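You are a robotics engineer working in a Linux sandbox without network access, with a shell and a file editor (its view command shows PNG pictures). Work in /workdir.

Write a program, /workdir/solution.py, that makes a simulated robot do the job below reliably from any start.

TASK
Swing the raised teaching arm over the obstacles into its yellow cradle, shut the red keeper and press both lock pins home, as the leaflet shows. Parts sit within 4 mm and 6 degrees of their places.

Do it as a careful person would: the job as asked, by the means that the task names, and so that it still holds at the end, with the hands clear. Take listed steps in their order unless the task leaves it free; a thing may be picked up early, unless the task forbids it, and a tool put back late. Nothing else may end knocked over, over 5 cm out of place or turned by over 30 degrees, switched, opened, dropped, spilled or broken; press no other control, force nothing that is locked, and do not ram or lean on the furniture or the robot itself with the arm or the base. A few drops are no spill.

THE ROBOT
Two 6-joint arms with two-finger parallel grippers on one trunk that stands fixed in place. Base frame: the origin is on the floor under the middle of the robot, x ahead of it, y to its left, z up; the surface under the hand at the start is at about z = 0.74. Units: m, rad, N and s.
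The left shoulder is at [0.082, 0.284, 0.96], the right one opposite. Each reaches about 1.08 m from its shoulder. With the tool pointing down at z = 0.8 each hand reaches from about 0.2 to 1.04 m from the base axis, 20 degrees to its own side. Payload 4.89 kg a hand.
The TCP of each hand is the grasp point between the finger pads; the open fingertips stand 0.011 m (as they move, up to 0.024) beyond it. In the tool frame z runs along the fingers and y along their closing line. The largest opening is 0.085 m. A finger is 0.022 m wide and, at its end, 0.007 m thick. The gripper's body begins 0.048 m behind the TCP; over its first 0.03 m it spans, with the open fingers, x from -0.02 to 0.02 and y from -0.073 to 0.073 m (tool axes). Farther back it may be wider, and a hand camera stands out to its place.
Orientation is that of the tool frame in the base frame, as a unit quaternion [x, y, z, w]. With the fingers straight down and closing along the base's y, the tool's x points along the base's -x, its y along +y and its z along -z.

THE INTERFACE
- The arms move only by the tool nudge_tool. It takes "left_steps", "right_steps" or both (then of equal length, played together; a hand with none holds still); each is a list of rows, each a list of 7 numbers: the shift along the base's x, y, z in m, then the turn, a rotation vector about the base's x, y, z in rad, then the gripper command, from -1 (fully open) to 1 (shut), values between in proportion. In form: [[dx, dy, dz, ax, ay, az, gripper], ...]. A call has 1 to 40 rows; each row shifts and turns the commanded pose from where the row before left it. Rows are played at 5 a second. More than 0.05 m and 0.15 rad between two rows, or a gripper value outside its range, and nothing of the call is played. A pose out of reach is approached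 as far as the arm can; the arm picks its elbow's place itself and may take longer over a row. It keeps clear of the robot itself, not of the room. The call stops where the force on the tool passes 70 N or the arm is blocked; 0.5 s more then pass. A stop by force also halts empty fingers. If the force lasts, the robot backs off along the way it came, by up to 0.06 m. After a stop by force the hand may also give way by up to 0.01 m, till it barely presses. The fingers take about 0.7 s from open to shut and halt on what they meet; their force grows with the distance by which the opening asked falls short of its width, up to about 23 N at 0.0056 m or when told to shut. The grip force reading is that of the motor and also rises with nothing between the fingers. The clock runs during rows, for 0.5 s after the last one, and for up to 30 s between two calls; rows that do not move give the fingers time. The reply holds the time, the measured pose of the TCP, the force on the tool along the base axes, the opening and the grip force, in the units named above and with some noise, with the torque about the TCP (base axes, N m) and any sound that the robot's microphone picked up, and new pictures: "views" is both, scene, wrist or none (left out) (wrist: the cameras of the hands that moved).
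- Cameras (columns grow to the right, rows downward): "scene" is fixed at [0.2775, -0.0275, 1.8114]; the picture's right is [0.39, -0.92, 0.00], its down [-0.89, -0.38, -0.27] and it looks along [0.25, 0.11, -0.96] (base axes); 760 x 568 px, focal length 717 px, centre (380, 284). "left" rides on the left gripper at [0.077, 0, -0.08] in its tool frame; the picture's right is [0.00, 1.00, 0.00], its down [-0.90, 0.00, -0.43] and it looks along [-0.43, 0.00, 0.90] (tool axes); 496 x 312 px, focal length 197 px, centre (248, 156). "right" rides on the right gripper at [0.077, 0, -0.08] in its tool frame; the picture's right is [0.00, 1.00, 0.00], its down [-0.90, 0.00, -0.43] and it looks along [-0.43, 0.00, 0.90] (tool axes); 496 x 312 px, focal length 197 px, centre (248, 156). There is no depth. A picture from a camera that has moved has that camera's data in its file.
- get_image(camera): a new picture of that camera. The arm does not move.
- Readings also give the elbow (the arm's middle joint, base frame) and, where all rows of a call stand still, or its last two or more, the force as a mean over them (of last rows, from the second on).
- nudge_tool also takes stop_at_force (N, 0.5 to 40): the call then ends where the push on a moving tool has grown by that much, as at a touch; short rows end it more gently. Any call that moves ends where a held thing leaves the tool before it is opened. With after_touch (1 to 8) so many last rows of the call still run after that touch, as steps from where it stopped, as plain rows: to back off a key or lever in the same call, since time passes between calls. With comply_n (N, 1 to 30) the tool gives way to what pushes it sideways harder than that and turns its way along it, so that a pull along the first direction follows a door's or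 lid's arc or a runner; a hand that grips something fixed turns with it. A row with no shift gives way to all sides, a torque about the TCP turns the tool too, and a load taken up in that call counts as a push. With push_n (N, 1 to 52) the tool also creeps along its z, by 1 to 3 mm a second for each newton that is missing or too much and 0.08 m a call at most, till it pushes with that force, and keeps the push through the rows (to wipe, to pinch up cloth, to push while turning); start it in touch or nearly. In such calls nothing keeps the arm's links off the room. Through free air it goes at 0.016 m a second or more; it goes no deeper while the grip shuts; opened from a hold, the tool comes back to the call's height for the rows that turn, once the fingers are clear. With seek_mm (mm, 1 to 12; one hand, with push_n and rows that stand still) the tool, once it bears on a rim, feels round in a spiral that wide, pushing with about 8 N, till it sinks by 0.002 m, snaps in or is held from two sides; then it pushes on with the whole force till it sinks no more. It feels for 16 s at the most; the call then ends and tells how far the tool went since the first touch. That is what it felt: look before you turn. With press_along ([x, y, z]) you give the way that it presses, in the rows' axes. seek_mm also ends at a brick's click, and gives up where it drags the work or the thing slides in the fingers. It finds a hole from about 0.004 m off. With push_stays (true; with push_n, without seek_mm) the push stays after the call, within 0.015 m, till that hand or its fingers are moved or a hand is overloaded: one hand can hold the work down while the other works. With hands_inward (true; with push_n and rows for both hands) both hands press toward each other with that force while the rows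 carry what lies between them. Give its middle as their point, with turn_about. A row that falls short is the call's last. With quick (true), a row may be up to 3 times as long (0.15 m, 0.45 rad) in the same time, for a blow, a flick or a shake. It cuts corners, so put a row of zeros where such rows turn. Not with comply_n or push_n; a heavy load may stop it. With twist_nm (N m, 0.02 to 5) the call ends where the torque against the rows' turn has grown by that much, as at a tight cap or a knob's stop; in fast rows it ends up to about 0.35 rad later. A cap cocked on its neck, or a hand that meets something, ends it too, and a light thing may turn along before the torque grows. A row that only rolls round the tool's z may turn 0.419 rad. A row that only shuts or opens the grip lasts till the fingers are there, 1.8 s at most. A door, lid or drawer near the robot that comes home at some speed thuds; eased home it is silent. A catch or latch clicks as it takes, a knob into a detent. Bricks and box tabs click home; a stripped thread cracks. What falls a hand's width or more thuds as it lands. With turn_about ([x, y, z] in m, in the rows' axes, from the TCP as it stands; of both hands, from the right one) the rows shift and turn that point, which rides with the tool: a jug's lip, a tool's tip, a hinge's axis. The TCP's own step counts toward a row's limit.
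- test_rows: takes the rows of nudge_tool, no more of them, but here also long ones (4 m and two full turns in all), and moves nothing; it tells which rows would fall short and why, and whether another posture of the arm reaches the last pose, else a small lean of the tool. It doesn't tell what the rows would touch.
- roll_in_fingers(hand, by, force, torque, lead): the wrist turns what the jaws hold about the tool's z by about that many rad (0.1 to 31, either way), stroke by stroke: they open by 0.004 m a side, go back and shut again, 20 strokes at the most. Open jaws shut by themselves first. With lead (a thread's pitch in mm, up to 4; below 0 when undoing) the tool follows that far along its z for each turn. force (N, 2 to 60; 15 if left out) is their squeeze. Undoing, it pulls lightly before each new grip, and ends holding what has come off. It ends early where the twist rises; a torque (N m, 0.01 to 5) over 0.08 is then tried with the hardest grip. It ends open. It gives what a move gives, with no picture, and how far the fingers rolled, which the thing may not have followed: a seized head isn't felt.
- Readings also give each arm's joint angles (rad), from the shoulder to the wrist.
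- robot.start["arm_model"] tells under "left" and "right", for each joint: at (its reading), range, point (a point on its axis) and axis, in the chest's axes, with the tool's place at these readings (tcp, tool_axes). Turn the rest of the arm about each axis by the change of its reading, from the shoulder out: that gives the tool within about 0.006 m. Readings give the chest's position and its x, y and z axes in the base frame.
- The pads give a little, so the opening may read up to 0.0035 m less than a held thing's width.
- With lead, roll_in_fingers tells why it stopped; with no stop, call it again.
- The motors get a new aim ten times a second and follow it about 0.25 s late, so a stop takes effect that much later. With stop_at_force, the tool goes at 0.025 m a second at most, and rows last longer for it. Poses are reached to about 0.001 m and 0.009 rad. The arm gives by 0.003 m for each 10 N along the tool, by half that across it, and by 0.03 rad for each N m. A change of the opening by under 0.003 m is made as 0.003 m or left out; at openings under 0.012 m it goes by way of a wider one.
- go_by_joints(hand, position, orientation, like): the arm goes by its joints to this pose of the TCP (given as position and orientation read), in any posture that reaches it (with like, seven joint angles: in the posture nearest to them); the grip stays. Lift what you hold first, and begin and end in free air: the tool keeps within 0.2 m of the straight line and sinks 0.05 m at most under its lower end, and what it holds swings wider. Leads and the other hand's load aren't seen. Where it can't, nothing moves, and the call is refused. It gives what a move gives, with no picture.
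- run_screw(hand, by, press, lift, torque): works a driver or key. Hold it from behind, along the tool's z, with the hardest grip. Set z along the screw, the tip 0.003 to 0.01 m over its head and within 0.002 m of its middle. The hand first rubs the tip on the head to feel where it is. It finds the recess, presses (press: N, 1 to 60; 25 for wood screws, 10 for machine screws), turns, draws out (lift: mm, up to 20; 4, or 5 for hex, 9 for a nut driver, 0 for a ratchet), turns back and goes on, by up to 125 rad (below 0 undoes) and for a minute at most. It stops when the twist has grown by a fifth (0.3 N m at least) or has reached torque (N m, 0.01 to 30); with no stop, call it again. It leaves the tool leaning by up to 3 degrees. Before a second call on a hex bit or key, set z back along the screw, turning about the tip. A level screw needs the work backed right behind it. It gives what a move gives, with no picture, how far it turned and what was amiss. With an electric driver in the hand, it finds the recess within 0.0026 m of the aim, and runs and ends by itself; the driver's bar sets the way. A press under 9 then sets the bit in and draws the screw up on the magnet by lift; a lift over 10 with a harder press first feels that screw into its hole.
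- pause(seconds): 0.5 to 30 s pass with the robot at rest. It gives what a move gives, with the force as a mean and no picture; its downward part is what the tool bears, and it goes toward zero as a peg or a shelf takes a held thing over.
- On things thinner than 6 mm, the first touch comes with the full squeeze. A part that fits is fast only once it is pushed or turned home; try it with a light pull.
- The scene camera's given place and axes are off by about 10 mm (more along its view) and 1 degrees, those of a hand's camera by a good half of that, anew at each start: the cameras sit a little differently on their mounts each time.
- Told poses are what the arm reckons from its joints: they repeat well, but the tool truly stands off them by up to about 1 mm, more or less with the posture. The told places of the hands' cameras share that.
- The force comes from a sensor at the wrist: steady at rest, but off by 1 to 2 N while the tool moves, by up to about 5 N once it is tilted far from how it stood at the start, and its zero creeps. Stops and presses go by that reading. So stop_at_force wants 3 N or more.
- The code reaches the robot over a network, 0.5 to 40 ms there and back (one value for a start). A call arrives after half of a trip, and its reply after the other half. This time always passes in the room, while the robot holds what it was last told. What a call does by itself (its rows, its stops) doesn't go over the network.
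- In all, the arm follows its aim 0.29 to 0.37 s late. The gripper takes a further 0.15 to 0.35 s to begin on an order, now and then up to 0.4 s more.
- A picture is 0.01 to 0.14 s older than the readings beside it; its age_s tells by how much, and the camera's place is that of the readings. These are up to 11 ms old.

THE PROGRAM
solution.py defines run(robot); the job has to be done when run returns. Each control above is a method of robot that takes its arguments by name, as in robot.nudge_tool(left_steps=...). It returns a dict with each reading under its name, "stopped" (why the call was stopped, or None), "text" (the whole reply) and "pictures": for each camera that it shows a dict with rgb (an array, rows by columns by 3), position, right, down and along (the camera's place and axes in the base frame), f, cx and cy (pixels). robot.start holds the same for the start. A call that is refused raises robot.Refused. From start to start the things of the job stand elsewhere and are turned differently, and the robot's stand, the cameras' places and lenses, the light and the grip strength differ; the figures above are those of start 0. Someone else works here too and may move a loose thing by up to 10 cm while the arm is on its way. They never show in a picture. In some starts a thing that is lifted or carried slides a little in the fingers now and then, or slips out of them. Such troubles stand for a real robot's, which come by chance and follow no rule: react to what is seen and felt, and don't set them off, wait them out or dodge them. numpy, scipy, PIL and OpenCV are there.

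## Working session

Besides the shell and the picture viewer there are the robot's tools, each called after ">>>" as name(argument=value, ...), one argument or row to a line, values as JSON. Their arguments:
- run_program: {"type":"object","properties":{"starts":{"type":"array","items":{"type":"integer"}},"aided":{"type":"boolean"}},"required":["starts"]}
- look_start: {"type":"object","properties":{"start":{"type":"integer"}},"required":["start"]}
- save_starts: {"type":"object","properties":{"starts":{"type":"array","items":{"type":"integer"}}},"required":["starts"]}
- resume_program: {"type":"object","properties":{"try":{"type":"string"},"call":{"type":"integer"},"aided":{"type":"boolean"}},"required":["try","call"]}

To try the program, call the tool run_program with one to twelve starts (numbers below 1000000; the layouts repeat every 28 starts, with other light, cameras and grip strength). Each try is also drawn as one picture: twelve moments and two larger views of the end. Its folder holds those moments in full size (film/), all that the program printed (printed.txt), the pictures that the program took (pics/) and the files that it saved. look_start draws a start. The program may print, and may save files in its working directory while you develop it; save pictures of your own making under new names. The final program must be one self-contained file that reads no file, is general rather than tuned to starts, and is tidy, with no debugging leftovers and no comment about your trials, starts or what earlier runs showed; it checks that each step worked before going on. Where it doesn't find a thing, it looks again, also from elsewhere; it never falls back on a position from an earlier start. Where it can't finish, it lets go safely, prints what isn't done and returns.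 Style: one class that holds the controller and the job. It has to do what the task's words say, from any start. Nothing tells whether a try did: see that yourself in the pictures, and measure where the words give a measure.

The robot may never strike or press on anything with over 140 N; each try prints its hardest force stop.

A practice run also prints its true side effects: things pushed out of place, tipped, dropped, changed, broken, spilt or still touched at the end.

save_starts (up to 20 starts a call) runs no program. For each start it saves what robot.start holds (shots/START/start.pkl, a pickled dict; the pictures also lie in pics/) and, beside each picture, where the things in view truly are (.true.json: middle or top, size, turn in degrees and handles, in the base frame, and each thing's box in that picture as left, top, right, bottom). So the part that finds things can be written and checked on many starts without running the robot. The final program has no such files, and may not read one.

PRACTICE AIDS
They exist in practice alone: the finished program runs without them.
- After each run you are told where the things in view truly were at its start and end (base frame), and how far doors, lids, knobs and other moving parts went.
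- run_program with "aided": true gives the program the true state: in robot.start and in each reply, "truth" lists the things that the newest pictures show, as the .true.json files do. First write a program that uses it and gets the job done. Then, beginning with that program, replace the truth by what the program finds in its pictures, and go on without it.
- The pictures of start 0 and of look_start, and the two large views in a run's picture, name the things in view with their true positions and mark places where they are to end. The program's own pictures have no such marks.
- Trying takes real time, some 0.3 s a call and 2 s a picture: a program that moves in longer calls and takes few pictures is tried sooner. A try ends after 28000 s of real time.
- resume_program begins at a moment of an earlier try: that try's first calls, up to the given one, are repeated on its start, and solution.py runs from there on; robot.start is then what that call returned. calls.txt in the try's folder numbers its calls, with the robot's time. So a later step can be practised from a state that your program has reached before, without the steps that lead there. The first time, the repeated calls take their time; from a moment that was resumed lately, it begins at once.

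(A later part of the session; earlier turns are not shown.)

```bash
cd /workdir && cat src/a_head.py; head -30 runs/023_start92/log.txt
```

```text
"""Park the teaching arm: swing it into its cradle, shut the keeper, press both pins home.

The fixture is described by convex solids. Fitting their outlines to the wrist pictures
gives its place, its joint angles and the true mounts of the cameras. The same solids
keep the hands off everything while grasps and paths are planned.

Poses are 4 x 4 matrices in the base frame. Lengths are in metres and angles in degrees,
except that the shapes of the solids are written in millimetres.
"""
from contextlib import suppress
from functools import lru_cache
from itertools import combinations, product
from operator import itemgetter
from types import SimpleNamespace

import cv2
import numpy as np
from numpy.linalg import inv, norm
from scipy.optimize import least_squares
from scipy.spatial import ConvexHull
from scipy.spatial.transform import Rotation


# ---------------------------------------------------------------- geometry

def shift(x=0.0, y=0.0, z=0.0):
    pose = np.eye(4)
    pose[:3, 3] = x, y, z
    return pose


def turn(axis, degrees):
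    """Rotation about the axis "x", "y" or "z"."""
    i, j = {"x": (1, 2), "y": (2, 0), "z": (0, 1)}[axis]
    cos, sin = np.cos(np.radians(degrees)), np.sin(np.radians(degrees))
    pose = np.eye(4)
    pose[i, i], pose[i, j], pose[j, i], pose[j, j] = cos, -sin, sin, cos
    return pose


def pose_of(position, axes):
    pose = shift(*position)
    pose[:3, :3] = axes[:3, :3]
    return pose


def displaced(pose, step):
    """The pose after a step: a shift and a rotation vector (rad), as in a row of nudge_tool."""
    return pose_of(pose[:3, 3] + step[:3], Rotation.from_rotvec(step[3:]).as_matrix() @ pose[:3, :3])


def step_between(start, goal):
    spin = Rotation.from_matrix(goal[:3, :3] @ start[:3, :3].T).as_rotvec()
    return np.r_[goal[:3, 3] - start[:3, 3], spin]


def apart(one, other):
    """The distance between two poses, with a turn counted at a lever of 0.1 m."""
    return norm(step_between(one, other) * (1, 1, 1, 0.1, 0.1, 0.1))


def place(pose, points):
    return np.asarray(points) @ pose[:3, :3].T + pose[:3, 3]


def unit(vectors):
    return vectors / np.maximum(norm(vectors, axis=-1, keepdims=True), 1e-9)


def bend(start, goal):
    """The rotation vector that takes one direction to another."""
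    axis = np.cross(start, goal)
    return unit(axis) * np.arctan2(norm(axis), np.dot(start, goal))


def levelled(pose):
    """The pose rolled about its z so that its y is level."""
    x, y, z = pose[:3, 2]
    heading, tilt = np.degrees([np.arctan2(y, x), np.arctan2(np.hypot(x, y), z)])
    return pose_of(pose[:3, 3], turn("z", heading) @ turn("y", tilt))


def between(start, goal, pace):
    """Poses on the straight way to the goal, at most so far apart."""
    step = step_between(start, goal)
    count = int(max(norm(step[:3]), 0.1 * norm(step[3:])) / pace) + 1
    return [displaced(start, step * (index + 1) / count) for index in range(count)]


def box(xs, ys, zs, bevel=0.0):
    corners = np.array(list(product(xs, ys, zs)), float)
    inward = np.sign(corners.mean(0) - corners) * bevel
    return np.vstack([corners + inward * (1 - axis) for axis in np.eye(3)])


def disc(x, y, radius, zs, sides=28):
    angles = np.linspace(0, 2 * np.pi, sides, endpoint=False)
    return np.array([(x + radius * np.cos(a), y + radius * np.sin(a), z) for a in angles for z in zs])


def solid(link, colour, *clouds):
    """The convex hull of some points (mm) in the frame of a link."""
    hull = ConvexHull(np.vstack(clouds) / 1000)
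    points = hull.points[hull.vertices]
    centre = (points.min(0) + points.max(0)) / 2
    return SimpleNamespace(link=link, colour=colour, points=points, centre=centre,
                           radius=norm(points - centre, axis=1).max(),
                           planes=np.unique(hull.equations.round(6), axis=0))


def cheeks(link, colour):
    """The two side plates by which a link of the teaching arm hangs on its hinge."""
    return [solid(link, colour, disc(0, 0, 14, ys)[:, [0, 2, 1]], box((0, 44), ys, (-12, 12)))
            for ys in ((15.5, 20), (-20, -15.5))]


def skin(part, spacing):
    """Points spread over the edges and faces of a solid."""
    points = []
    for a, b, c in part.points[ConvexHull(part.points).simplices]:
        n = int(max(norm(b - a), norm(c - a), norm(c - b)) / spacing) + 1
        weights = np.array([(n - i - j, i, j) for i in range(n + 1) for j in range(n + 1 - i)]) / n
        points.append(weights @ [a, b, c])
    points = np.vstack(points)
    _, keep = np.unique((points / spacing).round(), axis=0, return_index=True)
    return np.vstack([part.points, points[keep]])


@lru_cache(maxsize=None)
def gripper_solids(gap_mm):
    """The hand in its tool frame: two fingers, two linkages, palm, body, camera and its stalk."""
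    half = gap_mm / 2
    tip = np.sqrt(57.5 ** 2 - (half - 5.7) ** 2) - 33
    finger = [(half, tip), (half + 7, tip), (half + 13, tip - 38), (half, tip - 38)]
    linkage = [(half + 2, tip - 38), (half + 30, tip - 45), (63 + half / 4, -58 - half / 2),
               (63 + half / 4, -92), (8, -92)]
    fingers = [solid("tool", "dark", [(x, side * y, z) for x in (-width, width) for y, z in profile])
               for profile, width in ((finger, 11), (linkage, 19.5)) for side in (-1, 1)]
    return fingers + [solid("tool", "dark", box((-20, 20), (-40, 40), (-78, -48))),
                      solid("tool", "dark", disc(0, 0, 42, (-150, -78), 12)),
                      solid("tool", "camera", box((60, 104), (-18, 18), (-114, -70))),
                      solid("tool", "camera", box((35, 80), (-8, 8), (-150, -105)))]


@lru_cache(maxsize=None)
def gripper_cloud(gap_mm):
    """Points on the hand, each with the margin that it should keep from other things."""
    clouds = []
    for index, part in enumerate(gripper_solids(gap_mm)):
        spacing, margin = ((0.005, 0.0), (0.009, 0.002), (0.013, 0.004))[min(index // 2, 2)]
        points = skin(part, spacing)
        clouds.append(np.c_[points, np.full(len(points), margin)])
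    return np.vstack(clouds)


def pin_solids(link):
    """A lock pin. Its frame is in the middle of the head, with z away from the shank."""
    return [solid(link, "red", disc(0, 0, 9, (-11.5, 9.5)), disc(0, 0, 8.1, (-12.5, 11.6)),
                  disc(0, 0, 6, (12.5,))),
            solid(link, "steel", disc(0, 0, 4, (-33.5, -12.5), 16))]


def sample(image, pixels):
    """Interpolated values of an image at an array of (column, row); zero outside it."""
    flat = pixels.reshape(-1, 2).astype(np.float32)
    grid = np.pad(flat, ((0, -len(flat) % 1024 or 1024), (0, 0))).reshape(-1, 1024, 2)
    values = cv2.remap(image, grid, None, cv2.INTER_LINEAR)
    return values.reshape(-1, *image.shape[2:])[:len(flat)].reshape(pixels.shape[:-1] + image.shape[2:])


# ---------------------------------------------------------------- the things of the job

# The plate's frame is on the table under the turntable's axis; the cradle lies along its -y.
FIXTURE = [
    solid("plate", "grey", box((-80, 60), (-60, 60), (0, 8))),
    solid("plate", "grey", box((-30, 30), (-195, -60), (0, 8))),
    solid("plate", "grey", box((-50, 62), (-275, -195), (0, 8))),
    solid("plate", "dark", disc(0, 0, 34, (8, 28))),
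    solid("plate", "yellow", disc(-56, 0, 10.8, (8, 27))),
    solid("plate", "yellow", box((-33.9, 47.7), (-243.7, -213.9), (8, 59), 0.3)),
    solid("plate", "yellow", box((-33.9, -11.5), (-243.7, -213.9), (58, 83.2), 0.3)),
    solid("plate", "yellow", box((11.5, 47.7), (-243.7, -213.9), (58, 83.2), 0.3)),
    solid("turntable", "blue", disc(0, 0, 38, (27.8, 35.6), 48), disc(-56, 0, 12, (27.8, 35.6))),
    solid("turntable", "dark", box((-15, 15), (-14, 14), (35, 83))),
    *cheeks("upper", "white"),
    solid("upper", "white", box((32, 70), (-15, 15), (-12, 12))),
    solid("upper", "dark", box((70, 122), (-15, 15), (-12, 12))),
    *cheeks("forearm", "orange"),
    solid("forearm", "orange", box((32, 70), (-15.8, 15.8), (-11.8, 11.8), 0.5)),
    solid("forearm", "dark", box((70, 122), (-15, 15), (-12, 12))),
    *cheeks("hand", "white"),
    solid("hand", "white", box((30, 45), (-15.5, 15.5), (-12, 12))),
    solid("hand", "yellow", box((44.6, 83.7), (-9.4, 9.4), (-11, 11), 1)),
    solid("hand", "black", box((83.7, 103), (-20.7, 20.7), (-12.2, 12.2), 1)),
    *[solid("hand", "white", box((103,), (5 * s, 18 * s), (-9, 9)), box((136,), (8 * s, 12 * s), (-6, 6)))
      for s in (-1, 1)],
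    solid("keeper", "red", disc(-58.1, 0, 9.5, (84.3, 91.6)), disc(33.8, 0, 9.5, (84.3, 91.6))),
    solid("keeper", "dark", disc(33, 0, 4, (92, 105), 12)),
    solid("keeper", "dark", disc(33, 0, 8, (105, 120), 16)),
]
FIXTURE_LINKS = ("plate", "turntable", "forearm", "hand", "keeper")
TURNTABLE, SHOULDER, ELBOW, WRIST, KEEPER = range(5)
RAISED = (-160.0, 16.0, 28.0, -42.0, 90.0)      # the leaflet's first picture
PARKED = (0.0, 0.0, 0.0, 0.0, 0.0)              # and its last
# For each joint: the link that the hand moves it by, the point on that link, the opening round it.
HANDLES = [("forearm", (0.071, 0, 0), 0.055)] * 3 + [("hand", (0.064, 0, 0), 0.05),
                                                     ("keeper", (0.0336, 0, 0.115), 0.036)]
HOLES = {"turntable": (-0.056, 0.0, 0.0355), "keeper": (-0.0222, -0.2286, 0.0916)}

PIN_RADIUS = 0.009
PIN_TOP = 0.0125        # from the middle of the head
PIN_TIP = 0.0335
PIN_SHANK = 0.021
PIN_POINTS = np.vstack([skin(part, 0.005) for part in pin_solids("pin")])[::2]
PIN_GAP = 0.030         # opening of the fingers on the way to and from a pin
# Where the tip feels for a hole in turn (mm): along the pads, which a picture tells least well, and across them.
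FEELING = [(0, 0), (0, 0), (1.5, 0), (-1.5, 0), (0, 1.5), (0, -1.5), (3, 0), (-3, 0), (4.5, 0), (-4.5, 0)]

# The leaflet's frame is under the middle of its lower edge; it leans back along x.
LEAFLET_HALF_WIDTH, LEAFLET_LENGTH, LEAFLET_SLOPE = 0.21, 0.305, 60.0
LEAFLET = solid("leaflet", "white", box((-7, 198), (-216, 216), (0,)), box((148, 162), (-216, 216), (270,)))

# Things that stand about: colour, radius and height of the patch that shows it, convex pieces.
BYSTANDERS = {
    "cylinder": ("green", 0.026, 0.070, [disc(0, 0, 26, (0, 70))]),
    "cone": ("orange", 0.028, 0.006, [box((-28, 28), (-28, 28), (0, 5)),
                                      np.vstack([disc(0, 0, 22, (5,)), disc(0, 0, 6, (105,))])]),
    "pillar": ("wood", 0.028, 0.085, [box((-22.5, 22.5), (-22.5, 22.5), (0, 85))]),
    "tape": ("blue", 0.058, 0.025, [disc(0, 0, 56, (0, 25))]),
    "holder": ("black", 0.024, 0.027, [disc(0, 0, 24, (0, 27))]),
    "other holder": ("black", 0.024, 0.027, [disc(0, 0, 24, (0, 27))]),
}
TABLE_GRID = np.array(list(product(np.arange(-0.33, 0.42, 0.007), np.arange(-0.65, 0.55, 0.007), [0.0])))

# Middle and half width of the hue, least saturation.
COLOURS = {"red": (0, 12, 0.42), "orange": (22, 8, 0.45), "wood": (34, 7, 0.28), "yellow": (51, 13, 0.42),
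           "green": (130, 30, 0.28), "blue": (217, 20, 0.42)}

# ---------------------------------------------------------------- the robot

SIDES = {"left": 1, "right": -1}
OTHER = {"left": "right", "right": "left"}
TABLE = 0.74
DOWN = turn("y", 180)   # fingers straight down, camera toward the robot
NOMINAL_MOUNT = pose_of((0.077, 0, -0.08), turn("y", -25.48) @ turn("z", 90))
FINGERTIP = 0.0244      # beyond the TCP, with the fingers nearly shut
OPEN = 0.085

# Ways to hold a pin: a cost, the pin's pose in the tool frame, the opening on the way to it.
# In a true hold the pin lies flat against the pads, askew by some angle; it is taken nearer to
# the fingers' end where the table is in the way.
TRUE_HOLDS = [(cost, shift(x * np.sign(askew * (90 - abs(askew))), 0, z) @ turn("y", 180 - askew), PIN_GAP)
              for askew in (0, 15, -15, 30, -30, 45, -45, 60, -60, 75, -75, 90, -90, 110, -110, 135, -135)
              for cost, x, z in ((0.0, 0.0, 0.016), (0.3, 0.0, 0.0185), (0.8, 0.006, 0.0195))]
# Makeshift holds get a fallen pin out of a tight place: across the corners of its head, by its
# ends, by its shank, or by just the half of the head that stands out of a hollow.
MAKESHIFT_HOLDS = [
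    (3 + cost + abs(roll) / 8, shift(x / 1000, 0, 0.0195 + abs(roll) / 6000) @ turn("y", lean) @ turn("x", roll)
     @ turn("z", way * skew + half) @ turn("y", 90) @ shift(z=along), gap)
    for cost, skew, along, gap in ((0, 10, 0, 0.03), (0.3, 25, 0, 0.036), (0.8, 45, 0, 0.042),
                                   (0.5, 82, 0.0105, 0.056), (1.5, 7, 0.025, 0.022))
    for lean, x in ((0, 0), (0, 6), (0, -6), (20, 6), (-20, -6), (40, 6), (-40, -6), (56, 6), (-56, -6))
    for roll, way, half in product((0, 10, -10), (1, -1), (0, 180))
] + [(4, shift(z=0.024) @ turn("x", roll) @ turn("y", 180 - askew), 0.027)
     for askew, roll in product((0, 25, -25, 45, -45, 135, -135, 155, -155, 180), (0, 20, -20))]


def pin_cloud(pose):
    """Points on a pin, with no margin."""
    return np.c_[place(pose, PIN_POINTS), np.zeros(len(PIN_POINTS))]


def is_true_hold(held):
    return abs(held[1, 2]) < 0.1


def attitude(pose):
    """A tool pose as position, lean from the vertical (a rotation vector, rad) and yaw."""
    lean = bend((0, 0, -1), pose[:3, 2])
    upright = Rotation.from_rotvec(-lean).as_matrix() @ pose[:3, :3]
    return np.r_[pose[:3, 3], lean, np.degrees(np.arctan2(-upright[1, 0], -upright[0, 0]))]


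def from_attitude(numbers):
    return displaced(turn("z", numbers[6]) @ DOWN, np.array(numbers[:6], float))
>> lock keeper
>> pick loose pin 0 keeper
 * plan_pick None (0.7s)
 * plan_pick None (0.6s)
 * plan_pick None (0.6s)
>> inspect loose pin 0
   #1 535s r [-10.7, -250.9, 174.4] lean [0.0, -0.0] yaw -30.0 F [-0.1, 0.8, 0.0] gap 30.5  [-0.0, 0.1, -0.9, 1.6, 0.0]
   view 0 # 3
   #4 539s r [54.4, -138.8, 174.9] lean [0.0, 0.0] yaw -30.0 F [-0.2, 0.1, -0.3] gap 30.5  [-0.0, 0.1, -0.9, 1.6, 0.0]
   view 1 # 6
 * spot_pin_heads [[1.5, -180.3, 87.2]] true [([-55.9, 0.5, 36.5], 0), ([-1.9, -182.5, 78.5], 31)] (0.0s)
 * fit_pin loose pin 0 q0.65 [5.3, -180.0, 86.1] axis[0.0, 0.0, 1.0] moved[3.8, 0.3, -1.1] (0.0s)
 * fit_pin loose pin 0 q0.47 [2.6, -181.8, 87.8] axis[0.97, 0.01, 0.23] moved[-0.6, -1.5, 1.1] (0.0s)
 * fit_pin loose pin 0 q0.55 [1.5, -181.6, 89.7] axis[0.92, 0.4, 0.03] moved[-2.5, -1.0, -0.7] (0.0s)
 * fit_pin loose pin 0 q0.40 [2.9, -184.8, 91.4] axis[0.55, 0.83, -0.06] moved[-4.2, -2.7, -3.8] (0.0s)
 * fit_pin loose pin 0 q0.37 [2.5, -184.0, 80.5] axis[-0.63, 0.77, -0.09] moved[6.7, 0.2, -3.8] (0.0s)
 * fit_pin loose pin 0 q0.54 [1.9, -183.8, 83.5] axis[-0.9, 0.39, 0.18] moved[3.7, 2.6, -2.3] (0.0s)
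 * fit_pin loose pin 0 q0.85 [2.0, -181.3, 88.5] axis[0.56, 0.22, 0.8] moved[-0.6, -0.9, 1.3] (0.0s)
 * fit_pin loose pin 0 q0.88 [2.0, -181.2, 88.5] axis[0.54, 0.23, 0.81] moved[-1.0, -1.0, 0.8] (0.0s)
 * fit_pin loose pin 0 q0.86 [2.1, -181.2, 88.2] axis[0.5, 0.24, 0.83] moved[-1.2, -0.9, 0.3] (0.0s)
 * fit_pin loose pin 0 q0.52 [6.0, -183.2, 87.5] axis[-0.22, 0.51, 0.83] moved[-3.1, -3.4, -2.7] (0.0s)
 * fit_pin loose pin 0 q0.68 [2.4, -185.1, 81.2] axis[-0.72, 0.48, 0.5] moved[1.7, 3.3, -6.8] (0.0s)
 * fit_pin loose pin 0 q0.52 [0.9, -181.9, 89.9] axis[-0.9, -0.33, 0.28] moved[-1.4, 1.5, 2.3] (0.0s)
 * fit_pin loose pin 0 q0.52 [0.9, -181.8, 90.1] axis[-0.86, -0.41, 0.3] moved[-1.0, 0.8, 3.0] (0.0s)
 * fit_pin loose pin 0 q0.45 [6.2, -177.1, 87.8] axis[-0.19, -0.53, 0.83] moved[-3.7, 3.5, -2.7] (0.0s)
 * fit_pin loose pin 0 q0.87 [2.1, -181.2, 88.3] axis[0.57, 0.17, 0.8] moved[-0.1, 0.3, 1.6] (0.0s)
 * fit_pin loose pin 0 q0.84 [2.0, -181.3, 88.4] axis[0.57, 0.21, 0.79] moved[-0.2, -0.5, 1.5] (0.0s)
 * fit_pin loose pin 0 q0.94 [2.2, -181.1, 88.0] axis[0.48, 0.2, 0.85] moved[0.7, -0.8, 0.8] (0.0s)
 * shank_shows [0.97, 0.01, 0.23] -2.35 (0.0s)
 * shank_shows [-0.97, -0.01, -0.23] -0.52 (0.0s)
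```

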